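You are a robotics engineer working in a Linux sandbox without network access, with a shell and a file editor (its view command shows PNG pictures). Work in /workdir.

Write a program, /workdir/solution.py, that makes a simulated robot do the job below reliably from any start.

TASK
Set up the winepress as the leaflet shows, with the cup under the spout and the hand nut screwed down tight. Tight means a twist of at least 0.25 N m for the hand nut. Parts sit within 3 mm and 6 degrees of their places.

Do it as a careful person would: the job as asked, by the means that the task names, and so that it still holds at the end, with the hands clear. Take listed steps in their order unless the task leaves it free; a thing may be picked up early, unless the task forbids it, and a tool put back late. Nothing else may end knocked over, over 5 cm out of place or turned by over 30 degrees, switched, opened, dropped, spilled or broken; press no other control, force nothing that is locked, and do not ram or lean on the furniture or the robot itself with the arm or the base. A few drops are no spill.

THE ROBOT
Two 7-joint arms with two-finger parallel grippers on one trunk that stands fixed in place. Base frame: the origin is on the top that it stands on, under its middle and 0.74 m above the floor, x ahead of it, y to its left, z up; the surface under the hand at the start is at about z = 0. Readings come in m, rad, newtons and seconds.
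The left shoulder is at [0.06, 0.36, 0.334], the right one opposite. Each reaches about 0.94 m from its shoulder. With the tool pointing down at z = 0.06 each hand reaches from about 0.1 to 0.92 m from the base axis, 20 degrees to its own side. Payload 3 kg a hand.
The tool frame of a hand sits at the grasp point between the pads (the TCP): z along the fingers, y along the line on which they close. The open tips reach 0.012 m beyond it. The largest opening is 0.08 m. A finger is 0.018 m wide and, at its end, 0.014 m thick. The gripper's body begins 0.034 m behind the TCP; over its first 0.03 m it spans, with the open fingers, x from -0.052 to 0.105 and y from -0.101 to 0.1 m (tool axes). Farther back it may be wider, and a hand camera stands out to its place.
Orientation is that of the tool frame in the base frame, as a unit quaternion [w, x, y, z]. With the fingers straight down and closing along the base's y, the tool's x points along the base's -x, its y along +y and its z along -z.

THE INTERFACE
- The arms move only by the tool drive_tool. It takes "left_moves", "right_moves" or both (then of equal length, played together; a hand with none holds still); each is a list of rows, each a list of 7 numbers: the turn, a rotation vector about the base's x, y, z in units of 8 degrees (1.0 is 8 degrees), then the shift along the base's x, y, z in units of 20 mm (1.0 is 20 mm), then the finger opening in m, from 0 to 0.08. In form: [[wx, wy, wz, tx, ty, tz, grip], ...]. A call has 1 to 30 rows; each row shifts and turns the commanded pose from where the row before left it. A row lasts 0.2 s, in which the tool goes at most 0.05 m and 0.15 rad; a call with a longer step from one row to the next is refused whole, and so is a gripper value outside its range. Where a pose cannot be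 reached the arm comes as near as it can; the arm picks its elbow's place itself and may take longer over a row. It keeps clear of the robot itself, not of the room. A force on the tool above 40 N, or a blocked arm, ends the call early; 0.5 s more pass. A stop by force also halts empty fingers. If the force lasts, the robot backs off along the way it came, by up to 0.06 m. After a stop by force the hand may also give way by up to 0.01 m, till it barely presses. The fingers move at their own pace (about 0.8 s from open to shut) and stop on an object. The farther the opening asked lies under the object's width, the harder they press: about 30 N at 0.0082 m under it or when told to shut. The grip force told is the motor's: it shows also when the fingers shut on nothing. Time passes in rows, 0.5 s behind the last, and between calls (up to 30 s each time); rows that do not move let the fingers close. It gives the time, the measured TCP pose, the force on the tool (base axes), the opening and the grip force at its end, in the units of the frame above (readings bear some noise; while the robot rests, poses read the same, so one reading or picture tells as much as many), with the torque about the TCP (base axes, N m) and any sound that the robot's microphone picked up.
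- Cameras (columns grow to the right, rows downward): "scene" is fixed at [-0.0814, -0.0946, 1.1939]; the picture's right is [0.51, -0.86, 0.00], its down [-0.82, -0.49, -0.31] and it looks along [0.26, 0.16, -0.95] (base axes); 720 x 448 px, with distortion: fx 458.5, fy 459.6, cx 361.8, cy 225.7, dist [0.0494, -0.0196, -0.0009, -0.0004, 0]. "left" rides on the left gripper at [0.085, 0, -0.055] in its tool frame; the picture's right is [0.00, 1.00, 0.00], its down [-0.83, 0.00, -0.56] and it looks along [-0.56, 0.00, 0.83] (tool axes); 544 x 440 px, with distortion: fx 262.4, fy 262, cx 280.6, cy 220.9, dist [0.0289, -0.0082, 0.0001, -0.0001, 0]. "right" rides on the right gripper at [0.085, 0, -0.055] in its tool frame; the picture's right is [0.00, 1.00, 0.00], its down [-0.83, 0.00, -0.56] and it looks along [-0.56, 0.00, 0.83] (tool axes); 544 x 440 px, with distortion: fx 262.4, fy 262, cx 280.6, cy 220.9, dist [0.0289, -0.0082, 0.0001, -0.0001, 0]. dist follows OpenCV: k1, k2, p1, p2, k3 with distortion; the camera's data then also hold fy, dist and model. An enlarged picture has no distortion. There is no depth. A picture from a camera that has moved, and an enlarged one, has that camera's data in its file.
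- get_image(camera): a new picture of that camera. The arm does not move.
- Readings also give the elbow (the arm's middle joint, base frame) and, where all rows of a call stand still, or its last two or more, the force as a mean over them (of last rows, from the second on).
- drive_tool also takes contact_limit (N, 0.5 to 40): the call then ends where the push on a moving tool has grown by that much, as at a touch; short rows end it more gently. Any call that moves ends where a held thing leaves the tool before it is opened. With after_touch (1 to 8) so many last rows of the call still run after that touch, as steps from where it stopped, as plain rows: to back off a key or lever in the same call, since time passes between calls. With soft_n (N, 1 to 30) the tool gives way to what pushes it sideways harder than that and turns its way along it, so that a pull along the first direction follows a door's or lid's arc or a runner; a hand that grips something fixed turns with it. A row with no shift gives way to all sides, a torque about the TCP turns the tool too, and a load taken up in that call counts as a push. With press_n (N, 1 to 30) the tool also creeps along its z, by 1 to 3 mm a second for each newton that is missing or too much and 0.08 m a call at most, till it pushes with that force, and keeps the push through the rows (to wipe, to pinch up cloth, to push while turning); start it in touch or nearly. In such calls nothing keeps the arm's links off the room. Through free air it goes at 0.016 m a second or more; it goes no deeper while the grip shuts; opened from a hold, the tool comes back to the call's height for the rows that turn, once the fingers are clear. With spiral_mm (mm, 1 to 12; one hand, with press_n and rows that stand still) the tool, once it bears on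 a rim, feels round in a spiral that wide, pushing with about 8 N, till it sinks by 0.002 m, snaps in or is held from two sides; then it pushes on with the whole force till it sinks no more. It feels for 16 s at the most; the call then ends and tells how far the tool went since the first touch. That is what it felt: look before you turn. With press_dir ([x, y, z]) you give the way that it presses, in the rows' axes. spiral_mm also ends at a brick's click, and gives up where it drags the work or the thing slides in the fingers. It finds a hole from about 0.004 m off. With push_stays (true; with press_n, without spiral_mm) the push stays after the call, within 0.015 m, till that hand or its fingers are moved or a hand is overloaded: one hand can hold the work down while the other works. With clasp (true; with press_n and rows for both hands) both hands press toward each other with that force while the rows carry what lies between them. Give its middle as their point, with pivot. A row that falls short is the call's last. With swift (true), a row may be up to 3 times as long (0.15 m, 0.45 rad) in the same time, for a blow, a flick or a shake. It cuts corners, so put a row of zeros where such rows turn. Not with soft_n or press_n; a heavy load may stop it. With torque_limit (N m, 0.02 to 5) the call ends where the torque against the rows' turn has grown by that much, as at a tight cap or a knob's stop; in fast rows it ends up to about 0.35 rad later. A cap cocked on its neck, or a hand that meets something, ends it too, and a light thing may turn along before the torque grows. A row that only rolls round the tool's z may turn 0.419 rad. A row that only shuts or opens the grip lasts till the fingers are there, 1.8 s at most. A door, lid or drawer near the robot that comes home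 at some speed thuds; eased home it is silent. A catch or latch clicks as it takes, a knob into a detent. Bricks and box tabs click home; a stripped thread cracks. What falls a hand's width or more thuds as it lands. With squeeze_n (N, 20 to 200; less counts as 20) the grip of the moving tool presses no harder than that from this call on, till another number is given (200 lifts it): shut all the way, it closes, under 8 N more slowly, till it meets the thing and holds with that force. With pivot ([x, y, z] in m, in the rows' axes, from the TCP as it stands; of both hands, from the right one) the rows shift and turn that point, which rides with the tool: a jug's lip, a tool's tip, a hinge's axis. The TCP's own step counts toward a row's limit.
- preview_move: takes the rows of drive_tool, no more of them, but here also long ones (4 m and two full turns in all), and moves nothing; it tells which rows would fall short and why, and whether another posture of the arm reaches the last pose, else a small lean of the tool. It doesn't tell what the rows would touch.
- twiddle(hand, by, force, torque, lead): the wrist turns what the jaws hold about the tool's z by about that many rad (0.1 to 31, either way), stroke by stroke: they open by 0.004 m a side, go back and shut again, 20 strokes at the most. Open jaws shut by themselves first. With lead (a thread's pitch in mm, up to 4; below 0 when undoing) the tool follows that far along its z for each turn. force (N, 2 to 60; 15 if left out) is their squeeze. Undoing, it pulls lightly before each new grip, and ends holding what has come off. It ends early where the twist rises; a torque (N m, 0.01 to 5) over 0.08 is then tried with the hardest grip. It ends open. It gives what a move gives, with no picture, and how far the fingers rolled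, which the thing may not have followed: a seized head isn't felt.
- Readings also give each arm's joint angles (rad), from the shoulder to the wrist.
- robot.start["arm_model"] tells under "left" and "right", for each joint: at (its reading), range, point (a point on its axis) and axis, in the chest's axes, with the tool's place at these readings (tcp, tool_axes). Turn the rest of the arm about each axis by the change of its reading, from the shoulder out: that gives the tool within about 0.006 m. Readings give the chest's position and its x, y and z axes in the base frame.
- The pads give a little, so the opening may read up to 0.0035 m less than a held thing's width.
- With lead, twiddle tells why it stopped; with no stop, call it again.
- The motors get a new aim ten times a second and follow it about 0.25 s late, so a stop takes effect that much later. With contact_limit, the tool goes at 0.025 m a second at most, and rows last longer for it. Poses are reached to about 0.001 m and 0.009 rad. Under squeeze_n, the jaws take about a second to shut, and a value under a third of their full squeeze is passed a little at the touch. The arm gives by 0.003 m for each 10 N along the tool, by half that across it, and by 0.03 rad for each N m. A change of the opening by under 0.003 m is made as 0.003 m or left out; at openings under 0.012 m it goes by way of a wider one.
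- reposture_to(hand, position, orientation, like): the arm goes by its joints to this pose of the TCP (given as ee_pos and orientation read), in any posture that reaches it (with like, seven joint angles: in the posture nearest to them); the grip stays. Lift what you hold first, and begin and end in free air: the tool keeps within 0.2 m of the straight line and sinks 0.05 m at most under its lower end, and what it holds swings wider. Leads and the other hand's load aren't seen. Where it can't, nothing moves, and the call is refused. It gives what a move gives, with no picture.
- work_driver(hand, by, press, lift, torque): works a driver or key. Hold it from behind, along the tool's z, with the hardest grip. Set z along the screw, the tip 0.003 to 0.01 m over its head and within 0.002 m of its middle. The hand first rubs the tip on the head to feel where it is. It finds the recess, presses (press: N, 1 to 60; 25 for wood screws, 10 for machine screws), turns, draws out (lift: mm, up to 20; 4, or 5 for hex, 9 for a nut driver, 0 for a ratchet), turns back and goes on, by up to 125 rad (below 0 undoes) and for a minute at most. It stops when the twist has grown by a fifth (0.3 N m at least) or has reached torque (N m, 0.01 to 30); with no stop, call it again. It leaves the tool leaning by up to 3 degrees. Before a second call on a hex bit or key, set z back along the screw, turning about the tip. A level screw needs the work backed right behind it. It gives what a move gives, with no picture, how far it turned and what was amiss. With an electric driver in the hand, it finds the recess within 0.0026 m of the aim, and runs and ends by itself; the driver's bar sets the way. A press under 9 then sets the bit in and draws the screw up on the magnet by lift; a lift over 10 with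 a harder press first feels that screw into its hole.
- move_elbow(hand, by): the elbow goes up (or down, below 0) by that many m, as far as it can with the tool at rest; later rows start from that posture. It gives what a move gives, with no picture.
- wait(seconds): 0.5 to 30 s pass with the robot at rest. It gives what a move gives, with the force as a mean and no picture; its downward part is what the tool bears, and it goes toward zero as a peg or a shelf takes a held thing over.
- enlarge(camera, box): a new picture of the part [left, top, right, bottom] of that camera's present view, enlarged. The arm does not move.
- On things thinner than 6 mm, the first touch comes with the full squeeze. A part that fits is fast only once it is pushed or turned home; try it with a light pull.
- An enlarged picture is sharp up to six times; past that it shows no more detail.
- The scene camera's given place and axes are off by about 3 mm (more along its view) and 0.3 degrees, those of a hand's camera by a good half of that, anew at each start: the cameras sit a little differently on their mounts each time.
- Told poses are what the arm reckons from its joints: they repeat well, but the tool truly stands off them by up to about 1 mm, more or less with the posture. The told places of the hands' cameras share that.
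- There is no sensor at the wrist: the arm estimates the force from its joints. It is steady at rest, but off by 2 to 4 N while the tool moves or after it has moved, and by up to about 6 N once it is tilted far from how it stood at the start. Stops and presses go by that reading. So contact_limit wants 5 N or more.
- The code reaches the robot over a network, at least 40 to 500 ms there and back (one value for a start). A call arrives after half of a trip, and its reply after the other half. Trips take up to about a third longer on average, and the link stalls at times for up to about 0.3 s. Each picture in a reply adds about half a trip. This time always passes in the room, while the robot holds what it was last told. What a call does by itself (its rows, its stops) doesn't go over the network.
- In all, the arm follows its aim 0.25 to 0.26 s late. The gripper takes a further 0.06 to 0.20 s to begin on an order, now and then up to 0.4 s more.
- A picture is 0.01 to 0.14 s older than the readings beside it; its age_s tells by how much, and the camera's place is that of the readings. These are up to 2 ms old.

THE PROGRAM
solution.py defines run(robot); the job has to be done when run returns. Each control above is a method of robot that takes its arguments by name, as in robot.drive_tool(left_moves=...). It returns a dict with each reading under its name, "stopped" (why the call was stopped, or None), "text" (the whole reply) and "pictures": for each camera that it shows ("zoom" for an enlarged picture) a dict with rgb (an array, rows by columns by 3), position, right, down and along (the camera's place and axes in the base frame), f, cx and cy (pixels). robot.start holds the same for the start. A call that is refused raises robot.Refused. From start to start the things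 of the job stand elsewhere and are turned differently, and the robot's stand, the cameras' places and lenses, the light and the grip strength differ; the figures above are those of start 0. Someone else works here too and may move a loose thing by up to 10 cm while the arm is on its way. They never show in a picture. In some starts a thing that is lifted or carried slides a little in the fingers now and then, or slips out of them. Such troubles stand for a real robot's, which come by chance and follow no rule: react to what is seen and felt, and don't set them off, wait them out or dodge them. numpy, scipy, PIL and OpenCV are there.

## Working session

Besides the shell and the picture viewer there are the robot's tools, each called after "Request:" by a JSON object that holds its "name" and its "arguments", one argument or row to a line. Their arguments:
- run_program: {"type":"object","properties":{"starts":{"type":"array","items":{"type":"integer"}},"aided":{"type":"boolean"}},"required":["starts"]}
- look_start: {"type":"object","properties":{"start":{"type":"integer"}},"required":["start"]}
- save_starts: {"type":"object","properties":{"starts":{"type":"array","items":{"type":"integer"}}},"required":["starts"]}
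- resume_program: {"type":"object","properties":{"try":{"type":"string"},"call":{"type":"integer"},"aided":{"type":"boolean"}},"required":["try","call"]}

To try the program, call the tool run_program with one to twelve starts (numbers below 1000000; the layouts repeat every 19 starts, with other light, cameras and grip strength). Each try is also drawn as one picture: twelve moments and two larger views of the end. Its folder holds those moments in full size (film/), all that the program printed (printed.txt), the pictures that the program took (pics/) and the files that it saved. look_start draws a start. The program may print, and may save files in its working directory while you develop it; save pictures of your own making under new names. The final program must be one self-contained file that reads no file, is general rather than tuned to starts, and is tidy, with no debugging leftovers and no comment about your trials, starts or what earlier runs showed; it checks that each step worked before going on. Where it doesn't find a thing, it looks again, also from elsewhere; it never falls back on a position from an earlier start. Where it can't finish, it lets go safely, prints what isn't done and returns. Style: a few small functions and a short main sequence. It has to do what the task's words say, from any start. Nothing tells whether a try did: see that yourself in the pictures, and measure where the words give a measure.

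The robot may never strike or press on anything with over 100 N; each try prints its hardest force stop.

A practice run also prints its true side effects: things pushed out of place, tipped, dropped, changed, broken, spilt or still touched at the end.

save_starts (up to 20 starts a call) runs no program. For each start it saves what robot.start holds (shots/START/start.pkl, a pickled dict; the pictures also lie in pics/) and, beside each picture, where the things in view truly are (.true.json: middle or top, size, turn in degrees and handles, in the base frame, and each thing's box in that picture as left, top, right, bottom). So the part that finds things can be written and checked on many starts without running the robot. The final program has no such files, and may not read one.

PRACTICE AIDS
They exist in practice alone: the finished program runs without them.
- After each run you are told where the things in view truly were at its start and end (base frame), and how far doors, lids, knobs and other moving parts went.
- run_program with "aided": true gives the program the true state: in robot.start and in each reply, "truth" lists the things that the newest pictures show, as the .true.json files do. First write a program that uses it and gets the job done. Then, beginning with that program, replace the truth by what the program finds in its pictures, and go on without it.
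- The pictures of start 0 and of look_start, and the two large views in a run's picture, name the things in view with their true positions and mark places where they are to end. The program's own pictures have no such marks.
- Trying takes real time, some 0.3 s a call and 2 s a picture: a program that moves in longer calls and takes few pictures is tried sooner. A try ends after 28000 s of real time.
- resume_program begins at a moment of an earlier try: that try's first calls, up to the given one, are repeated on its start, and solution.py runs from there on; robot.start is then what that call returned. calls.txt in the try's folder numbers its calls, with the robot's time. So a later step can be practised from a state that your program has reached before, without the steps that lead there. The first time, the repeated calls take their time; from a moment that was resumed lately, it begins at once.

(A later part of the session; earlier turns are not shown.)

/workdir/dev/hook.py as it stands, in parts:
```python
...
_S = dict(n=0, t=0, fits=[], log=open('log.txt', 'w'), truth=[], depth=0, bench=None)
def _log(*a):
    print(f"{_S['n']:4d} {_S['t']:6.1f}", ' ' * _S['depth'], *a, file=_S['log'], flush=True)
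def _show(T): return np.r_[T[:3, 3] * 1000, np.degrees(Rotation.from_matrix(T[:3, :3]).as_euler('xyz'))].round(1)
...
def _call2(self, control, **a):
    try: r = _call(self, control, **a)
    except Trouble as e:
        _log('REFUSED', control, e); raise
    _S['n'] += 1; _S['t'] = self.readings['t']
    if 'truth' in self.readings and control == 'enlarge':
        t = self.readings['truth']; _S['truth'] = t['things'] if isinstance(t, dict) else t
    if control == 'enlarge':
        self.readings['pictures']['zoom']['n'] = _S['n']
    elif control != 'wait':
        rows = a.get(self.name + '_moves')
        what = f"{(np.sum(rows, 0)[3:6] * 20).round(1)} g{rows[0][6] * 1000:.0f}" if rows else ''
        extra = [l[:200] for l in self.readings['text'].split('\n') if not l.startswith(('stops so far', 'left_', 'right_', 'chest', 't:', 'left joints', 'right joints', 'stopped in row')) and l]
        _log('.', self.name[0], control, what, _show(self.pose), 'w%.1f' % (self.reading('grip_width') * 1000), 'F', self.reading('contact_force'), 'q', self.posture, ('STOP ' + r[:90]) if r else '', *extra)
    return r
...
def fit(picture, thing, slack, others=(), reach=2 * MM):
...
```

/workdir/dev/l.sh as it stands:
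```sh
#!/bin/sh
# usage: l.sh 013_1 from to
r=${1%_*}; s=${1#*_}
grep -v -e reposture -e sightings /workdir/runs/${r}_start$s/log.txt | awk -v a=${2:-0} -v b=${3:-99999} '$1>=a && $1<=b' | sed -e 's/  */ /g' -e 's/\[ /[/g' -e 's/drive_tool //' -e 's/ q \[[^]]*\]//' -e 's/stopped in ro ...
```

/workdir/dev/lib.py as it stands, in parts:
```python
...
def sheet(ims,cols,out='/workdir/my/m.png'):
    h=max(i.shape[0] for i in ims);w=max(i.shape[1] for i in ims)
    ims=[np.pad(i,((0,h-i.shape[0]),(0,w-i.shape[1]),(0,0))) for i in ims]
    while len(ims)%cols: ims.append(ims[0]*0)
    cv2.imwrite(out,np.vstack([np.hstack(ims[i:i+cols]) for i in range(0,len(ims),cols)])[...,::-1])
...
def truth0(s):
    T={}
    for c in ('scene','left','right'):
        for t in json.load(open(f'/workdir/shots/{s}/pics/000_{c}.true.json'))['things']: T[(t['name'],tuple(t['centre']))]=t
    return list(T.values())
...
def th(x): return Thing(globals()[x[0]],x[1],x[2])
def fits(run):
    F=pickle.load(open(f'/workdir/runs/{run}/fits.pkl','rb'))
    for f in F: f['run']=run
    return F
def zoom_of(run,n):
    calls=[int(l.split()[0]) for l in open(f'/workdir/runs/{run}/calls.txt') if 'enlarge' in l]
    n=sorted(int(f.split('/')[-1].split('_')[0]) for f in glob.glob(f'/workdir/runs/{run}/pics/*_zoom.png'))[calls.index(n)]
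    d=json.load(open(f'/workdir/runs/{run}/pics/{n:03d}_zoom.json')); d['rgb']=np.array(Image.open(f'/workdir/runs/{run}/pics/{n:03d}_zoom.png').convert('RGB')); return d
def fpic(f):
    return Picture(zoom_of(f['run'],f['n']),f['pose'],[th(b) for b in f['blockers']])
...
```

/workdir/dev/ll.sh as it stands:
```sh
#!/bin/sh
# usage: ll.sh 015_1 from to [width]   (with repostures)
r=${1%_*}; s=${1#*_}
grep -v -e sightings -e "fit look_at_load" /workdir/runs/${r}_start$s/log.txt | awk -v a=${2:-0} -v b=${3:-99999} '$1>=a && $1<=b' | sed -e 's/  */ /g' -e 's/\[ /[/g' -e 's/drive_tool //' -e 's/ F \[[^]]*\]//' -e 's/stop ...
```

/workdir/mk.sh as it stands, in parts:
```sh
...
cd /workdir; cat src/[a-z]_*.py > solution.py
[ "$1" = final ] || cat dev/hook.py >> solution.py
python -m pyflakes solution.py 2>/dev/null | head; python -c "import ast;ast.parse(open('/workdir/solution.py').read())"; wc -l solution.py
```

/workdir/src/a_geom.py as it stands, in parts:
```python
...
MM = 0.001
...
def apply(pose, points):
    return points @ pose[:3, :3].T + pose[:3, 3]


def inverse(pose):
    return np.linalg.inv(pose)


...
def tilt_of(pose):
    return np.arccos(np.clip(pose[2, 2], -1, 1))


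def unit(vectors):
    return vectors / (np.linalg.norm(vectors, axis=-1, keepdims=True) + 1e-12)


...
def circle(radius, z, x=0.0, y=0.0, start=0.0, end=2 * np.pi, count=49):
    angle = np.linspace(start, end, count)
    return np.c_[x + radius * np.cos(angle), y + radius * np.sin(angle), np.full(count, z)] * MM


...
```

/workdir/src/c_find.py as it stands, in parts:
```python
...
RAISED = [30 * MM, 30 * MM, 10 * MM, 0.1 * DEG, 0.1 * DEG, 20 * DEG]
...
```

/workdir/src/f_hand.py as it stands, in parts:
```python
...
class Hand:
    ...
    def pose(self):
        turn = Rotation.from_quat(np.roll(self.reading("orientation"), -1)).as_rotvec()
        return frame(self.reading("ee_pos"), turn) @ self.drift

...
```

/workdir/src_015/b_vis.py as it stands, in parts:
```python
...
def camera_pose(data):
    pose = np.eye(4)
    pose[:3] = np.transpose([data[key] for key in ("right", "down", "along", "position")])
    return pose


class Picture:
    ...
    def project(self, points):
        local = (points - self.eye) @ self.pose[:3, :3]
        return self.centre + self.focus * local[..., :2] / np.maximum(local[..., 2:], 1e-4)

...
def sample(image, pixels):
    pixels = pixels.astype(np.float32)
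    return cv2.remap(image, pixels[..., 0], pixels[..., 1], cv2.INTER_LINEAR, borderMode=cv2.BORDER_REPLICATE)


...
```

View /workdir/my/m.png

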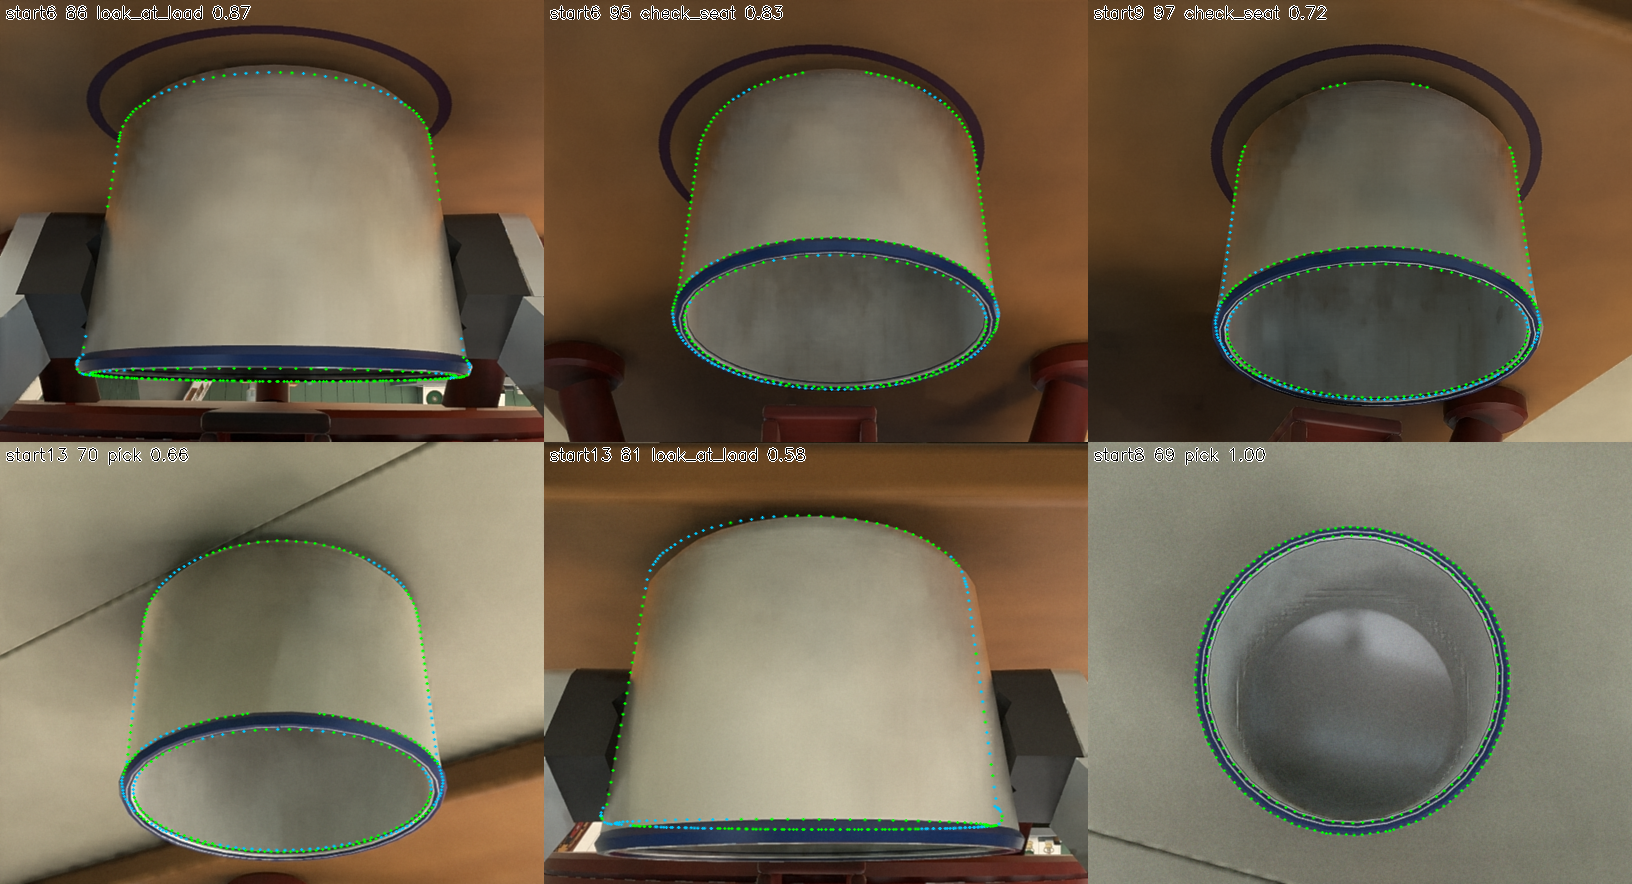

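```bash
cd /workdir && export OMP_NUM_THREADS=1 OPENBLAS_NUM_THREADS=1; cat dev/opt.py; cat > dev/t21.py <<'EOF'
exec(open('dev/lib.py').read())
for s in range(0,19,3):
    print(s,[ (t['name'][:5],t['size']) for t in truth0(s) if t['name'] in('enamel cup','hand nut','pressure plate')])
EOF
python dev/t21.py; dev/l.sh 016_8 1 70 170 | grep "fit" | head -40
```

```text
exec(open('dev/lib.py').read())
def records(name, runs, whos=None, least=0.7):
    out={}
    for run in runs:
        for f in fits(run):
            if f['result'][0]==name and f['result'][2]>least and (not whos or f['who'] in whos):
                k=(run,f['n'])
                if k not in out or f['result'][2]>out[k]['result'][2]: out[k]=f
    R=list(out.values())
    for f in R:
        f['p']=fpic(f); f['o']=[th(o) for o in f['others']]; f['T']=f['result'][1]
        cache={}; orig=f['p'].slopes
        f['p'].slopes=(lambda t,g=0,c=cache,o=orig: c.get((t.shape.glints,g)) or c.setdefault((t.shape.glints,g),o(t,g)))
    return R
def quality(f,shape,reach=1*MM,keep=False,slack=None):
    p=f['p']; t=fit(p,Thing(shape,f['T']),slack or f['slack'],f['o'],reach)
    if keep: f['T']=t.pose
    l,n=p.edges_of(t,f['o']); sc=p.pixels_per_metre(t.middle)
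    if len(l)<20: return 0,t
    m,c=nearest_edges(p.slopes(t),p.project(apply(t.pose,l)),n,max(1.5,0.7*MM*sc))
    return np.mean((c>0.2)*np.exp(-0.5*(m/sc/(0.35*MM))**2)),t
def descend(build,x,R,steps=(0.6,0.3,0.15),fixed=()):
    x=np.array(x,float); ev=lambda x,keep=False:(lambda s:np.mean([quality(f,s,keep=keep)[0] for f in R]))(build(*x))
    for st in steps:
        for rep in range(2):
            ev(x,True); b=ev(x); moved=False
            for i in range(len(x)):
                if i in fixed: continue
                for sg in (1,-1):
                    ok=False
                    while True:
                        y=x.copy(); y[i]+=sg*st
                        try: v=ev(y)
                        except Exception: break
                        if v>b+3e-4: x,b,ok,moved=y,v,True,True
                        else: break
                    if ok: break
            print(st,x.round(2),round(b,4),flush=True)
            if not moved: break
    return x
0 [('press', [0.086, 0.086, 0.021]), ('ename', [0.058, 0.058, 0.04]), ('hand ', [0.057, 0.051, 0.024])]
3 [('press', [0.086, 0.086, 0.021]), ('ename', [0.058, 0.058, 0.04]), ('hand ', [0.057, 0.051, 0.024])]
6 [('press', [0.086, 0.086, 0.021]), ('ename', [0.058, 0.058, 0.04]), ('hand ', [0.057, 0.051, 0.024])]
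9 [('press', [0.086, 0.086, 0.021]), ('ename', [0.058, 0.058, 0.04]), ('hand ', [0.057, 0.051, 0.024])]
12 [('press', [0.086, 0.086, 0.021]), ('ename', [0.058, 0.058, 0.04])]
15 [('press', [0.086, 0.086, 0.021]), ('ename', [0.058, 0.058, 0.04]), ('hand ', [0.057, 0.051, 0.024])]
18 [('press', [0.086, 0.086, 0.021]), ('ename', [0.058, 0.058, 0.04]), ('hand ', [0.057, 0.051, 0.024])]
40 fit scan PLATE 0.93 [494.4 263.9 0. 0. -0. -3.3] moved [0.7 0.5 0. ] truth-est [-0.4 0.1 0.5] yaw -93.0 tilt 0
41 fit scan NUT 0.82 [331.8 399.3 0. 0. -0. 27.8] moved [0.4 0.1 0. ] truth-est [0.2 0.7 -0. ] yaw -32.0 tilt 0
41 fit scan NUT 0.82 [331.8 399.3 0.2 0. 0. 27.8] moved [0. -0. 0.2] truth-est [0.2 0.7 -0.2] yaw -32.0 tilt 0
41 fit scan NUT 0.96 [331.6 401.3 -2.3 3.1 -1.5 27.9] moved [-0.1 1.2 -2.3] truth-est [0.4 -0.5 2.3] yaw -32.0 tilt 0
42 fit scan NUT 0.28 [336.8 395.8 25.3 90. -0. 79.8] moved [-0.3 -0.5 -0. ] truth-est [-16.6 6.3 -13.3] yaw -32.0 tilt 0
42 fit scan NUT 0.26 [333.8 395.1 26. 90. -0. 78.9] moved [-3. -0.9 0.7] truth-est [-13.5 7.2 -14. ] yaw -32.0 tilt 0
42 fit scan NUT 0.29 [334.4 396.7 24.3 93.3 0.2 75.3] moved [-2.6 -0. -1.7] truth-est [-13.9 6.3 -11.6] yaw -32.0 tilt 0
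43 fit scan HALF_BOARD 0.90 [318.6 579.4 -0.1 0. 0. 175.2] moved [-0.7 0.6 -0.1] truth-est [0.3 1. 0.1] yaw 175.0 tilt 0
44 fit scan HALF_BOARD 0.79 [250.1 277.9 -0.1 -0. 0. 136.9] moved [0.7 -0.3 -0.1] truth-est [-0.5 1.3 0.1] yaw 137.0 tilt 0
44 fit scan HALF_BOARD 0.91 [249.2 277.8 -3.8 -0. 0. 136.9] moved [-0.8 -0.1 -3.7] truth-est [0.3 1.4 3.8] yaw 137.0 tilt 0
45 fit scan BLOCK 0.91 [213.4 -114.4 -0.1 -0. -0. 5.8] moved [0.6 0.2 -0.1] truth-est [-2.4 -0.6 0.1] yaw -174.0 tilt 0
46 fit scan BLOCK 0.31 [210.1 -103.7 10. 90. -0. 5.7] moved [-0.6 -1.3 0. ] truth-est [-0.4 1.7 3. ] yaw -174.0 tilt 0
46 fit scan BLOCK 0.38 [210.7 -100.6 12.9 90. -0. 7.1] moved [0.9 3.2 2.9] truth-est [-1.3 -1.5 0.1] yaw -174.0 tilt 0
46 fit scan BLOCK 0.43 [209.9 -106.1 5.4 86. 1.9 4.2] moved [-0.6 -2.3 -3.7] truth-est [0.1 4. 6.7] yaw -174.0 tilt 0
47 fit scan BLOCK 0.80 [111.5 -142.7 -0. 0. 0. 75.9] moved [-0.9 -1.1 -0. ] truth-est [-3.5 -0.3 0. ] yaw 76.0 tilt 0
47 fit scan BLOCK 0.85 [107.6 -148.6 -8. -0. 0. 75.9] moved [-3.9 -5.9 -7.9] truth-est [0.4 5.5 8. ] yaw 76.0 tilt 0
47 fit scan BLOCK 0.86 [107.7 -149. -8.4 -0.8 0.1 76. ] moved [-4. -6.3 -8.3] truth-est [0.5 6. 8.4] yaw 76.0 tilt 0
48 fit scan BLOCK 0.42 [101.9 -122.1 50. -169.4 -90. -25. ] moved [-0.5 0.1 -0. ] truth-est [-6.5 -17.7 -37. ] yaw 76.0 tilt 0
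48 fit scan BLOCK 0.39 [101.2 -123. 48.8 -28.3 -90. -166.2] moved [-0.6 -1. -1.2] truth-est [-5.8 -16.7 -35.8] yaw 76.0 tilt 0
48 fit scan BLOCK 0.42 [102.2 -125.1 51.9 -114.2 -82.5 -83.4] moved [0.1 -3.7 1.2] truth-est [-6.5 -14. -38.2] yaw 76.0 tilt 0
49 fit scan BLOCK 0.47 [99. -144.6 10. 90. -0. 75.9] moved [-0.1 0.1 0. ] truth-est [-3.6 4.7 3. ] yaw 76.0 tilt 0
49 fit scan BLOCK 0.47 [99.1 -144.3 10.3 90. -0. 75.9] moved [0.2 0.3 0.3] truth-est [-3.7 4.5 2.7] yaw 76.0 tilt 0
49 fit scan BLOCK 0.51 [95.1 -151. 2.6 89.3 0.8 76.2] moved [-3.9 -6.4 -7.3] truth-est [0.3 11.1 10.3] yaw 76.0 tilt 0
50 fit scan BLOCK 0.81 [386.9 -219.5 -0.1 0. -0. 138.1] moved [0.2 0.1 -0.1] truth-est [-1.9 -1.5 0.1] yaw -42.0 tilt 0
50 fit scan BLOCK 0.91 [387.1 -223.9 -4.7 -0. 0. 138.2] moved [0.3 -4.4 -4.6] truth-est [-2.1 2.9 4.7] yaw -42.0 tilt 0
51 fit scan BLOCK 0.39 [380.8 -232.7 10. 90. 0. 138.7] moved [0.7 0.5 0. ] truth-est [-4.4 1.9 3. ] yaw -42.0 tilt 0
51 fit scan BLOCK 0.40 [380.5 -229.2 13.2 90. 0. 138.1] moved [-0.2 3.4 3.2] truth-est [-4.2 -1.5 -0.2] yaw -42.0 tilt 0
51 fit scan BLOCK 0.41 [380.5 -229.8 13. 91.3 0.1 138.1] moved [-0.2 2.8 2.6] truth-est [-4.2 -0.9 0.3] yaw -42.0 tilt 0
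52 fit scan BLOCK 0.78 [593.2 -31.1 -0.1 -0. -0. 97.5] moved [0.3 0.5 -0.1] truth-est [-1.2 -0.9 0.1] yaw -83.0 tilt 0
52 fit scan BLOCK 0.85 [595. -33.4 -4.1 -0. -0. 97.3] moved [1.8 -2.4 -4. ] truth-est [-3. 1.4 4.1] yaw -83.0 tilt 0
52 fit scan BLOCK 0.85 [594.8 -32.9 -3.3 -0.8 -0.1 97.3] moved [1.5 -1.8 -3.3] truth-est [-2.6 0.9 3.3] yaw -83.0 tilt 0
53 fit scan BLOCK 0.35 [581.5 -37. 10. 90. 0. 98.9] moved [-0.2 0.5 0. ] truth-est [-2.3 3. 3. ] yaw -83.0 tilt 0
53 fit scan BLOCK 0.34 [580.9 -36.3 11.1 90. 0. 99. ] moved [-0.6 0.8 1.1] truth-est [-1.7 2.2 1.9] yaw -83.0 tilt 0
53 fit scan BLOCK 0.45 [581.2 -34.4 8.6 73.9 -0.6 97.5] moved [-0.8 2.2 2.2] truth-est [-1.6 0.8 0.8] yaw -83.0 tilt 0
54 fit scan BLOCK 0.21 [458.3 386.5 50. 13. -90. 29.6] moved [0.9 -0. -0. ] truth-est [143.3 -409.7 -37. ] yaw -83.0 tilt 0
54 fit scan BLOCK 0.22 [459.4 386.5 46.6 -22.2 -90. 63.3] moved [0.9 0.4 -3.4] truth-est [142.4 -410. -33.6] yaw -83.0 tilt 0
54 fit scan BLOCK 0.23 [457.2 389.2 47. -61.3 -88.3 109.3] moved [-0.2 1.9 -2.8] truth-est [143.5 -411.6 -34.2] yaw -83.0 tilt 0
55 fit scan WASHER 0.93 [445.2 374.3 0. 0. -0. 12.3] moved [0.3 0.2 0. ] truth-est [-1.2 -1.3 8.5] yaw -93.0 tilt 0
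60 fit scan CUP 0.94 [646.1 -196.1 -0.1 -0. 0. -5.4] moved [0.4 -0.3 -0.1] truth-est [-3.1 0.1 0.2] yaw 51.0 tilt 0
61 fit scan CUP 0.36 [678.6 -184.8 29.6 0.2 90. -158.3] moved [-0.6 -0.7 -0. ] truth-est [-17.1 -4. -9.7] yaw 51.0 tilt 0
```

```bash
cd /workdir && for s in 8 1 12; do grep "sightings" runs/016_start$s/log.txt | awk 'NR%2==0' | sed 's/  */ /g' | cut -c1-130; echo; done; dev/ll.sh 016_8 1 34 150 | grep -v "fit" | tail -22
```

```text
 7 13.1 fit sightings_of_press PRESS 0.83 [395.7 48.5 -4.5 -0.1 0.3 -89.9] moved [ 0.4 -0.2 -4.6] 
 10 16.7 fit sightings_of_press PRESS 0.81 [395.8 50.3 -4.6 0.3 0.1 -89.9] moved [ 0.2 -0. -4.5] 
 14 21.9 fit sightings_of_press PRESS 0.83 [393.3 47.4 -5.6 -0. -0. -89.9] moved [ 0.1 0.3 -5.5] 
 18 27.0 fit sightings_of_press PRESS 0.85 [394.3 48.8 -5.2 -0. -0.5 -89.9] moved [ 0. 0.4 -4.8] 
 24 38.7 fit sightings_of_press PRESS 0.83 [395.7 52.4 4. 0.2 0.3 -89.8] moved [-0.1 -0.4 3.8] 
 27 44.1 fit sightings_of_press PRESS 0.80 [395.8 51.5 4.1 0.1 -0.1 -89.7] moved [ 0.3 -0.1 4.2] 
 31 49.7 fit sightings_of_press PRESS 0.78 [396.6 47.3 3.6 0.2 -0.1 -89.8] moved [0.2 0.1 3.6] 
 34 52.9 fit sightings_of_press PRESS 0.81 [394.5 48.1 4.2 -0.1 -0.2 -89.8] moved [-0. -0.1 4.4] 

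 28 54.3 fit sightings_of_press PRESS 0.83 [396.7 46.9 2.2 0.2 -0.2 -90.1] moved [ 0.3 -0.2 2.2] 
 31 60.0 fit sightings_of_press PRESS 0.81 [394.6 48.7 2.8 0.1 -0. -89.9] moved [ 0.1 -0.1 2.6] 
 35 65.7 fit sightings_of_press PRESS 0.77 [394.5 47.9 3. -0. -0.1 -89.9] moved [ 0.1 -0.2 2.9] 
 39 71.0 fit sightings_of_press PRESS 0.81 [394.8 45.5 2.2 0. -0.4 -90. ] moved [ 0. -0.4 2.3] 
 45 83.2 fit sightings_of_press PRESS 0.84 [396.3 50.1 -1.4 -0.1 -0.3 -90.1] moved [ 0.2 0.3 -1.2] 
 48 86.8 fit sightings_of_press PRESS 0.79 [395. 49.2 -1.5 -0. -0.2 -90.1] moved [-0. -0.1 -1.4] 
 52 92.9 fit sightings_of_press PRESS 0.79 [396.2 49.1 -1.9 0. -0.1 -90. ] moved [-0.1 -0. -1.8] 
 55 96.4 fit sightings_of_press PRESS 0.83 [396.9 48.9 -1.4 -0.1 -0.1 -90. ] moved [ 0.4 -0.1 -1.2] 

 10 19.3 fit sightings_of_press PRESS 0.84 [398.1 147.3 2.1 0.4 -0.4 -90. ] moved [ 0.9 -0.6 2.2] 
 13 24.7 fit sightings_of_press PRESS 0.78 [396.1 148.3 2.2 0. -0.1 -90. ] moved [ 0.1 -0.1 2.2] 
 17 29.9 fit sightings_of_press PRESS 0.80 [397.1 149.3 2.5 0.1 -0.2 -90. ] moved [ 0.1 -0.1 2.5] 
 20 33.6 fit sightings_of_press PRESS 0.84 [395.9 147.1 1.8 -0. -0.5 -90.1] moved [-0. -0.6 2. ] 
 26 45.3 fit sightings_of_press PRESS 0.85 [395.3 149.7 -1.7 0. -0.4 -90.1] moved [ 0.2 0.3 -1.5] 
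 29 48.8 fit sightings_of_press PRESS 0.82 [396.2 150.2 -1.4 0.1 0.1 -90. ] moved [ 0.1 -0. -1.4] 
 33 55.3 fit sightings_of_press PRESS 0.82 [394.8 150.3 -1.7 0.1 -0.3 -90. ] moved [-0.1 -0.1 -1.5] 
 36 58.5 fit sightings_of_press PRESS 0.85 [395.5 150. -1.9 -0. -0.2 -90.1] moved [ 0.3 -0.1 -1.7] 

3 2.9 . l reposture_to [194.8 401.9 796.2 167.8 11.6 150. ] w80.0 q [-0.31 -0.8 0. 1.45 0.01 2.2 -0.81] 
4 5.2 . r reposture_to [194.3 -401.9 796.3 -167.6 11.6 -150.3] w80.0 q [-0.32 -0.8 0. 1.45 0. 2.2 -0.81] 
4 5.2 wall [828. 0. 0. 0. 0. 0.] press [397. 51.1 -0.1 -0. -0. -90.2] 0.80 leaflet [672. 443.2 -0.1 -0. -0. -88. ] 0.55
5 12.1 . l reposture_to [347.4 92.2 350.5 179.7 -7.9 140.1] w80.0 q [0.72 -0.4 0.02 2.42 0.01 1.27 0.04] 
8 15.6 . l reposture_to [356.1 -19.9 345.8 -179.8 -44.9 59.9] w80.0 q [0.91 0.06 0.26 2. -0.61 1.61 -0.78] 
11 19.0 . l reposture_to [386.4 60.1 311. -179.5 -29.6 139.3] w80.0 q [0.67 0.03 0.06 2.04 0.02 1.58 0.02] 
12 20.9 . l reposture_to [459.9 103.3 345.5 180. -45. -140. ] w80.0 q [0.44 0.01 -0.13 2.08 0.64 1.56 0.83] 
15 24.1 . l reposture_to [417.1 38.1 405.8 177.5 -29.7 -121.5] w80.0 q [0.02 -0.26 0.47 2.16 0.65 1.36 1.29] 
16 25.9 . l reposture_to [385.7 -12.7 351. 180. -8.1 -99.8] w80.0 q [-0.44 -0.55 1.12 2.24 0.67 1.18 1.75] 
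19 30.0 . l reposture_to [397.8 154.6 625.2 -175.8 9.9 -163.1] w80.0 q [-0.36 -0.67 0.55 1.85 0.33 1.68 0.48] 
20 32.5 . l reposture_to [194.4 402.4 796.4 167.8 11.6 150.1] w80.0 q [-0.32 -0.8 0. 1.45 0.01 2.2 -0.81] 
21 35.1 . r reposture_to [488.6 -227.5 641.5 -169. -5.1 -45.7] w80.0 q [0.26 -0.37 0.02 1.71 0.02 1.59 -2.06] 
22 37.6 . r reposture_to [429.1 107.9 350.5 179.9 -7.9 60.2] w80.0 q [0.69 0.06 0.22 1.98 0.01 0.96 -3.29] 
25 43.1 . r reposture_to [335.3 103.2 344.7 -179.7 -45.1 -40.2] w80.0 q [0.99 0.14 0.3 1.93 -0.74 1.5 -0.93] 
28 46.6 . r reposture_to [372.9 23. 301.7 180. -24.1 -129.9] w80.0 q [0.76 0.13 0.13 1.94 -0.01 1.49 0.02] 
29 48.6 . r reposture_to [459.4 -1. 345.5 179.9 -44.8 140.1] w80.0 q [0.65 0.12 -0.17 1.95 0.73 1.48 0.95] 
32 51.8 . r reposture_to [332.4 51.2 351. 179.9 -7.9 -179.8] w80.0 q [0.87 -0.13 0.07 2.15 0.13 1.2 0.89] 
34 52.9 press [395.2 49.2 -0.1 -0. -0. -89.9] [0.5 -0.1 -4.8 -0.2 -0.1 -0.1] [0.9 -1.2 4.3 -0.1 0. 0.1]
```

```bash
cd /workdir && export OMP_NUM_THREADS=1 OPENBLAS_NUM_THREADS=1; cat > dev/t22.py <<'EOF'
exec(open('dev/lib.py').read())
for s in (8,1,2,6,9,10,11,12,13):
    run=f'016_start{s}'; out={}
    hands={int(l.split()[0]):('left' if 'left' in l else 'right') for l in open(f'runs/{run}/calls.txt') if 'enlarge' in l}
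    seen=set()
    for f in fits(run):
        if f['who'] in('scan','pick') and f['result'][0] in('BLOCK','HALF_BOARD','PLATE','CUP') and f['result'][2]>0.7 and f['n'] not in seen and tilt_of(f['result'][1])<0.2 and f['result'][1][2,3]<0.01:
            seen.add(f['n']); p=fpic(f); r=th(f['result'])
            for _ in range(2): r=fit(p,r,RAISED,[th(o) for o in f['others']],1.5*MM)
            d=zoom_of(run,f['n']); m=(inverse(camera_pose(d))@f['pose'])[2,3]*1000
            out.setdefault((hands[f['n']][0],round(m,1),f['who']),[]).append('%s%.1f'%(f['result'][0][0],r.pose[2,3]*1000))
    for k in sorted(out): print(s,k,' '.join(out[k]))
EOF
python dev/t22.py
```

```text
8 ('r', np.float64(-4.8), 'pick') C-3.9
8 ('r', np.float64(-4.8), 'scan') P0.4 H-2.6 H-3.9 B-5.4 B-8.7 B-4.9 B-4.2
8 ('r', np.float64(4.3), 'scan') C-3.1Traceback (most recent call last):
  File "/workdir/dev/t22.py", line 8, in <module>
    seen.add(f['n']); p=fpic(f); r=th(f['result'])
                        ~~~~^^^
  File "<string>", line 82, in fpic
  File "<string>", line 79, in zoom_of
ValueError: 142 is not in list
```

```bash
cd /workdir && export OMP_NUM_THREADS=1 OPENBLAS_NUM_THREADS=1; grep -c REFUSED runs/016_start*/log.txt | tr '\n' ' '; sed -n '128,146p' runs/016_start1/calls.txt | cut -c1-110; dev/ll.sh 016_1 126 143 120
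```

```text
runs/016_start1/log.txt:2 runs/016_start10/log.txt:0 runs/016_start11/log.txt:1 runs/016_start12/log.txt:0 runs/016_start13/log.txt:2 runs/016_start2/log.txt:0 runs/016_start3/log.txt:0 runs/016_start6/log.txt:0 runs/016_start8/log.txt:0 runs/016_start9/log.txt:0 128 226.9 s drive_tool
129 230.2 s drive_tool
130 231.1 s drive_tool
131 232.4 s drive_tool
132 233.8 s reposture_to
133 236.1 s reposture_to
134 238.2 s reposture_to
135 240.4 s reposture_to
136 242.4 s reposture_to
137 243.6 s wait
138 243.7 s enlarge
139 245.4 s enlarge
140 250.2 s drive_tool
141 252.4 s reposture_to
142 253.6 s wait
143 253.8 s enlarge
144 256.1 s drive_tool
145 258.8 s drive_tool
146 260.1 s drive_tool
126 222.9 . r [-0.7 -10.7 -22.5] g38 [186. 73.9 68.2 -179.9 -29.9 -96.6] w37.7 q [1.25 0.46 0.06 2.16 -0.12 1.05 -0.06] 
127 225.7 . r [-2.6 -23. -38.4] g38 [183.5 50.8 30.3 -179.9 -29.9 -96.6] w37.7 q [1.24 0.5 0.06 2.23 -0.13 0.94 -0.05] 
128 226.9 . r [0. 0. 0.] g0 [184. 50.2 30.3 179.8 -30.3 -96.5] w13.4 q [1.24 0.51 0.06 2.22 -0.13 0.95 -0.05] 
128 226.9 REFUSED the half board slipped out of the right hand
128 226.9 ! pick the half board slipped out of the right hand
128 226.9 ! fetch the half board slipped out of the right hand
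128 226.9 > recover
129 231.1 . r [0. 0. 0.] g0 [183. 50.8 89.4 180. -30.2 -96.1] w0.0 q [1.23 0.36 0.08 2.25 -0.12 1.06 -0.07] 
130 232.4 . r [0.4 0.1 0.4] g0 [183. 50.8 89.4 180. -30.2 -96.1] w0.0 q [1.23 0.36 0.08 2.25 -0.12 1.06 -0.07] 
131 233.8 . r reposture_to [182.7 51.1 200.1 179.9 -30. -96. ] w0.0 q [1.21 0.14 0.11 2.22 -0.09 1.31 -0.1 ] 
132 236.1 . r reposture_to [427.1 -164.6 553. -180. -7.2 -125.6] w0.0 q [0.46 -0.33 0.05 1.83 -0.04 1.75 -0.45] 
133 238.2 . r reposture_to [194.3 -401.7 796.3 -167.9 11.6 -149.9] w0.0 q [-0.31 -0.8 0. 1.45 0.01 2.2 -0.81] 
134 240.4 . l reposture_to [349.2 225.6 630.7 -175.2 -7.7 134.7] w68.9 q [0.42 -0.49 -0.01 1.75 0.03 2.04 -0.36] 
135 242.4 . l reposture_to [201.5 17.5 407. 179.7 -34.1 120.4] w68.9 q [1.14 -0.19 0.01 2.05 0.06 1.87 0.1 ] 
136 243.6 > scan left
138 243.6 fit scan HALF_BOARD 0.92 [136.2 51. -0.1 -0. -0. -82.4] moved [-0.4 0. -0.1] truth-est [0.6 1.4 0.1] yaw -82.0
138 243.6 > fetch half boards
138 243.6 > pick left 1.16
139 250.2 . l [0. 0. 0.] g38 [201.2 16.3 407.6 179.9 -33.9 120.3] w38.9 q [1.14 -0.19 0.01 2.06 0.06 1.87 0.1 ] 
140 252.4 . l reposture_to [175.8 6. 90.9 -180. -30. 97.8] w38.9 q [1.21 0.24 0.07 2.44 -0.11 0.98 -0.07] 
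142 253.6 fit pick HALF_BOARD 0.94 [136.1 51.5 -0.1 -0. -0. -82.4] moved [-0.1 0.4 -0. ] truth-est [0.7 1. 0.1] yaw -82.
143 256.1 . l [-1.3 14.2 -22.6] g38 [173.6 19.3 68.8 -180. -30. 97.6] w38.9 q [1.2 0.27 0.07 2.49 -0.13 0.91 -0.06] 
```

```bash
cd /workdir && export OMP_NUM_THREADS=1 OPENBLAS_NUM_THREADS=1; python - <<'EOF'
s=open('dev/hook.py').read()
s=s.replace("""        _log('REFUSED', control, e); raise
""","""        if 'slipped' in str(e):
            _S['n'] += 1; _S['t'] = self.readings['t']; _log('SLIP', control, _show(self.pose), e)
        else: _log('REFUSED', control, e)
        raise
""")
open('dev/hook.py','w').write(s)
s=open('dev/lib.py').read()
s=s.replace("""def zoom_of(run,n):
""","""def zoom_of(run,n):
    n+=sum('REFUSED' in l and 'slipped' in l and int(l.split()[0])<n for l in open(f'/workdir/runs/{run}/log.txt'))
""")
open('dev/lib.py','w').write(s)
EOF
sed -i "s/(hands\[f\['n'\]\]\[0\],round(m,1),f\['who'\])/(round(float(m),1),f['who'])/" dev/t22.py; python dev/t22.py
```

```text
8 (-4.8, 'pick') C-3.9
8 (-4.8, 'scan') P0.4 H-2.6 H-3.9 B-5.4 B-8.7 B-4.9 B-4.2
8 (4.3, 'scan') C-3.1
1 (-1.5, 'pick') H-1.3 B-0.7 B-0.7 B-0.7
1 (-1.5, 'scan') B-1.7 B-1.7 C-3.9
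1 (2.6, 'pick') C0.5 H-0.2 H-0.2 H-0.0 H-0.3 B0.4 P1.2
1 (2.6, 'scan') P2.1 H-1.9 H-1.8 B-5.8 B-0.6 H-2.1 H-1.8 H-1.8
2 (-1.4, 'pick') H-1.3 B-0.8 B-1.0
2 (-1.4, 'scan') B-2.7 B-1.9
2 (2.0, 'pick') C-0.2 H-0.8 B0.1 B-0.2 P0.6
2 (2.0, 'scan') P1.0 H-3.4 H-2.3 B-2.8 B-7.2 C-2.9
6 (-2.4, 'pick') C0.1 H-1.4 B-0.9 P0.0
6 (-2.4, 'scan') P0.0 P0.0 H-4.3 H-4.0 B-3.4 B-3.4 B-2.0
6 (-0.1, 'pick') H-1.4 B-0.0 B-0.5 B-0.5
6 (-0.1, 'scan') B-2.0 C-4.5 B-1.1
9 (0.6, 'pick') C0.7 H-0.6 B0.1
9 (0.6, 'scan') B-1.2 B-0.9
9 (1.6, 'pick') H-1.7 B-0.4 B-0.7 B-0.5 P0.3
9 (1.6, 'scan') P1.5 H-3.8 H-4.2 B-4.3 B-4.4 C-6.1
10 (-0.3, 'pick') H0.3 B0.5 B0.4 P1.8
10 (-0.3, 'scan') P1.5 H-1.2 H-1.9 B0.1
10 (2.8, 'pick') C0.4 H-0.9 H-0.8 H-0.8 B-0.5 B-0.3
10 (2.8, 'scan') B-0.6 B-1.4 B-2.1 C-5.6 C-0.7
11 (-0.8, 'pick') C0.3 H-0.7 H-0.5 H-0.7 B-0.4 B-0.5 B-1.0 B-0.0 P0.1 P0.4
11 (-0.8, 'scan') P0.3 H-3.9 H-3.4 B-2.9 B-6.0 B-0.8 B-1.6 C-0.3 B-0.9 P0.2
12 (2.9, 'pick') C-0.8 H-1.2
12 (2.9, 'scan') P0.8 P0.8 H-1.6 H-3.2 B-6.1 B-3.9 B-3.4 B-4.7 C-5.6
13 (-0.8, 'pick') H-1.1 B-0.3 B-0.2
13 (-0.8, 'scan') P0.8 H-3.5 H-3.8 B-4.0
13 (0.2, 'pick') H-1.6 H-1.4 B-0.6 B-0.9 B-0.8 B-0.8
13 (0.2, 'scan') B-1.2 B-1.4 B-1.2 C-4.5 B-0.8
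```

```bash
cd /workdir && export OMP_NUM_THREADS=1 OPENBLAS_NUM_THREADS=1; cat > dev/t23.py <<'EOF'
exec(open('dev/lib.py').read())
ims=[]
for run,n,box_ in (('016_start8',69,(100,150,240,290)),('016_start2',None,(100,150,240,290)),('016_start6',95,(110,220,250,360)),('016_start6',86,(60,290,200,430)),('016_start13',81,(380,320,520,440)),('016_start6',86,(90,30,230,170))):
    if n is None: n=[f['n'] for f in fits(run) if f['who']=='pick' and f['thing'][0]=='CUP'][-1]
    im=zoom_of(run,n)['rgb'][box_[1]:box_[3],box_[0]:box_[2]]
    ims.append(cv2.resize(im,None,fx=3.5,fy=3.5,interpolation=cv2.INTER_CUBIC))
sheet(ims,3)
# radial profiles of top views
for s in (8,1,2,9,10,11,12):
    run=f'016_start{s}'
    for f in fits(run):
        if f['who']=='pick' and f['thing'][0]=='CUP' and f['slack'][2]<MM:
            p=fpic(f); T=f['result'][1].copy(); T[2,3]=0
            if unit(p.eye-T[:3,3])[2]<0.9: continue
            rs=np.arange(25,32,0.2); prof=[]
            for r in rs: prof.append(sample(p.rgb,p.project(apply(T,circle(r,39)))[None])[0][:,1].mean())
            print(s,'%.2f'%f['result'][2],'dist %.3f'%np.linalg.norm(p.eye-T[:3,3]),' '.join('%d'%v for v in prof))
print(np.arange(25,32,0.2))
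EOF
python dev/t23.py
```

```text
8 0.42 dist 0.186 112 114 111 115 120 114 107 106 116 115 101 92 94 86 73 74 86 99 96 89 91 96 103 111 117 119 119 119 120 120 120 121 121 121 121
1 1.00 dist 0.180 130 132 134 136 139 141 144 147 152 155 157 171 171 143 123 122 118 112 116 114 96 80 79 101 136 153 155 155 156 157 157 158 158 158 159
2 1.00 dist 0.180 87 88 88 89 90 91 92 94 96 91 93 115 108 74 55 68 84 82 68 51 46 49 61 84 99 102 102 103 103 104 104 105 105 105 106
9 0.42 dist 0.190 102 103 106 103 105 107 101 96 99 105 103 101 97 97 97 91 88 89 88 85 79 77 77 73 76 74 75 76 76 80 81 80 82 81 81
9 0.94 dist 0.181 147 149 150 153 155 157 159 163 167 168 142 167 185 141 106 115 148 144 147 132 116 105 97 113 154 166 164 164 165 166 166 167 168 169 169
10 0.04 dist 0.171 154 154 154 154 154 154 154 155 154 154 154 154 154 154 154 154 154 154 154 154 154 154 154 153 153 153 154 154 154 154 154 154 153 153 153
10 0.38 dist 0.186 111 110 110 109 108 107 107 107 106 106 106 107 107 108 108 108 110 109 108 105 103 103 105 106 105 104 102 102 102 101 100 99 96 95 94
11 0.98 dist 0.183 148 150 150 151 152 154 156 158 162 159 143 179 183 139 106 121 146 144 141 124 106 96 92 119 157 162 161 161 161 162 162 163 163 164 164
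12 0.60 dist 0.174 145 137 134 138 143 145 143 142 142 144 146 150 153 154 153 155 157 159 156 154 156 157 155 152 146 148 153 154 149 146 147 148 148 150 152
[25.  25.2 25.4 25.6 25.8 26.  26.2 26.4 26.6 26.8 27.  27.2 27.4 27.6 27.8 28.  28.2 28.4 28.6 28.8 29.  29.2 29.4 29.6 29.8 30.  30.2 30.4 30.6 30.8 31.  31.2 31.4 31.6 31.8]
```

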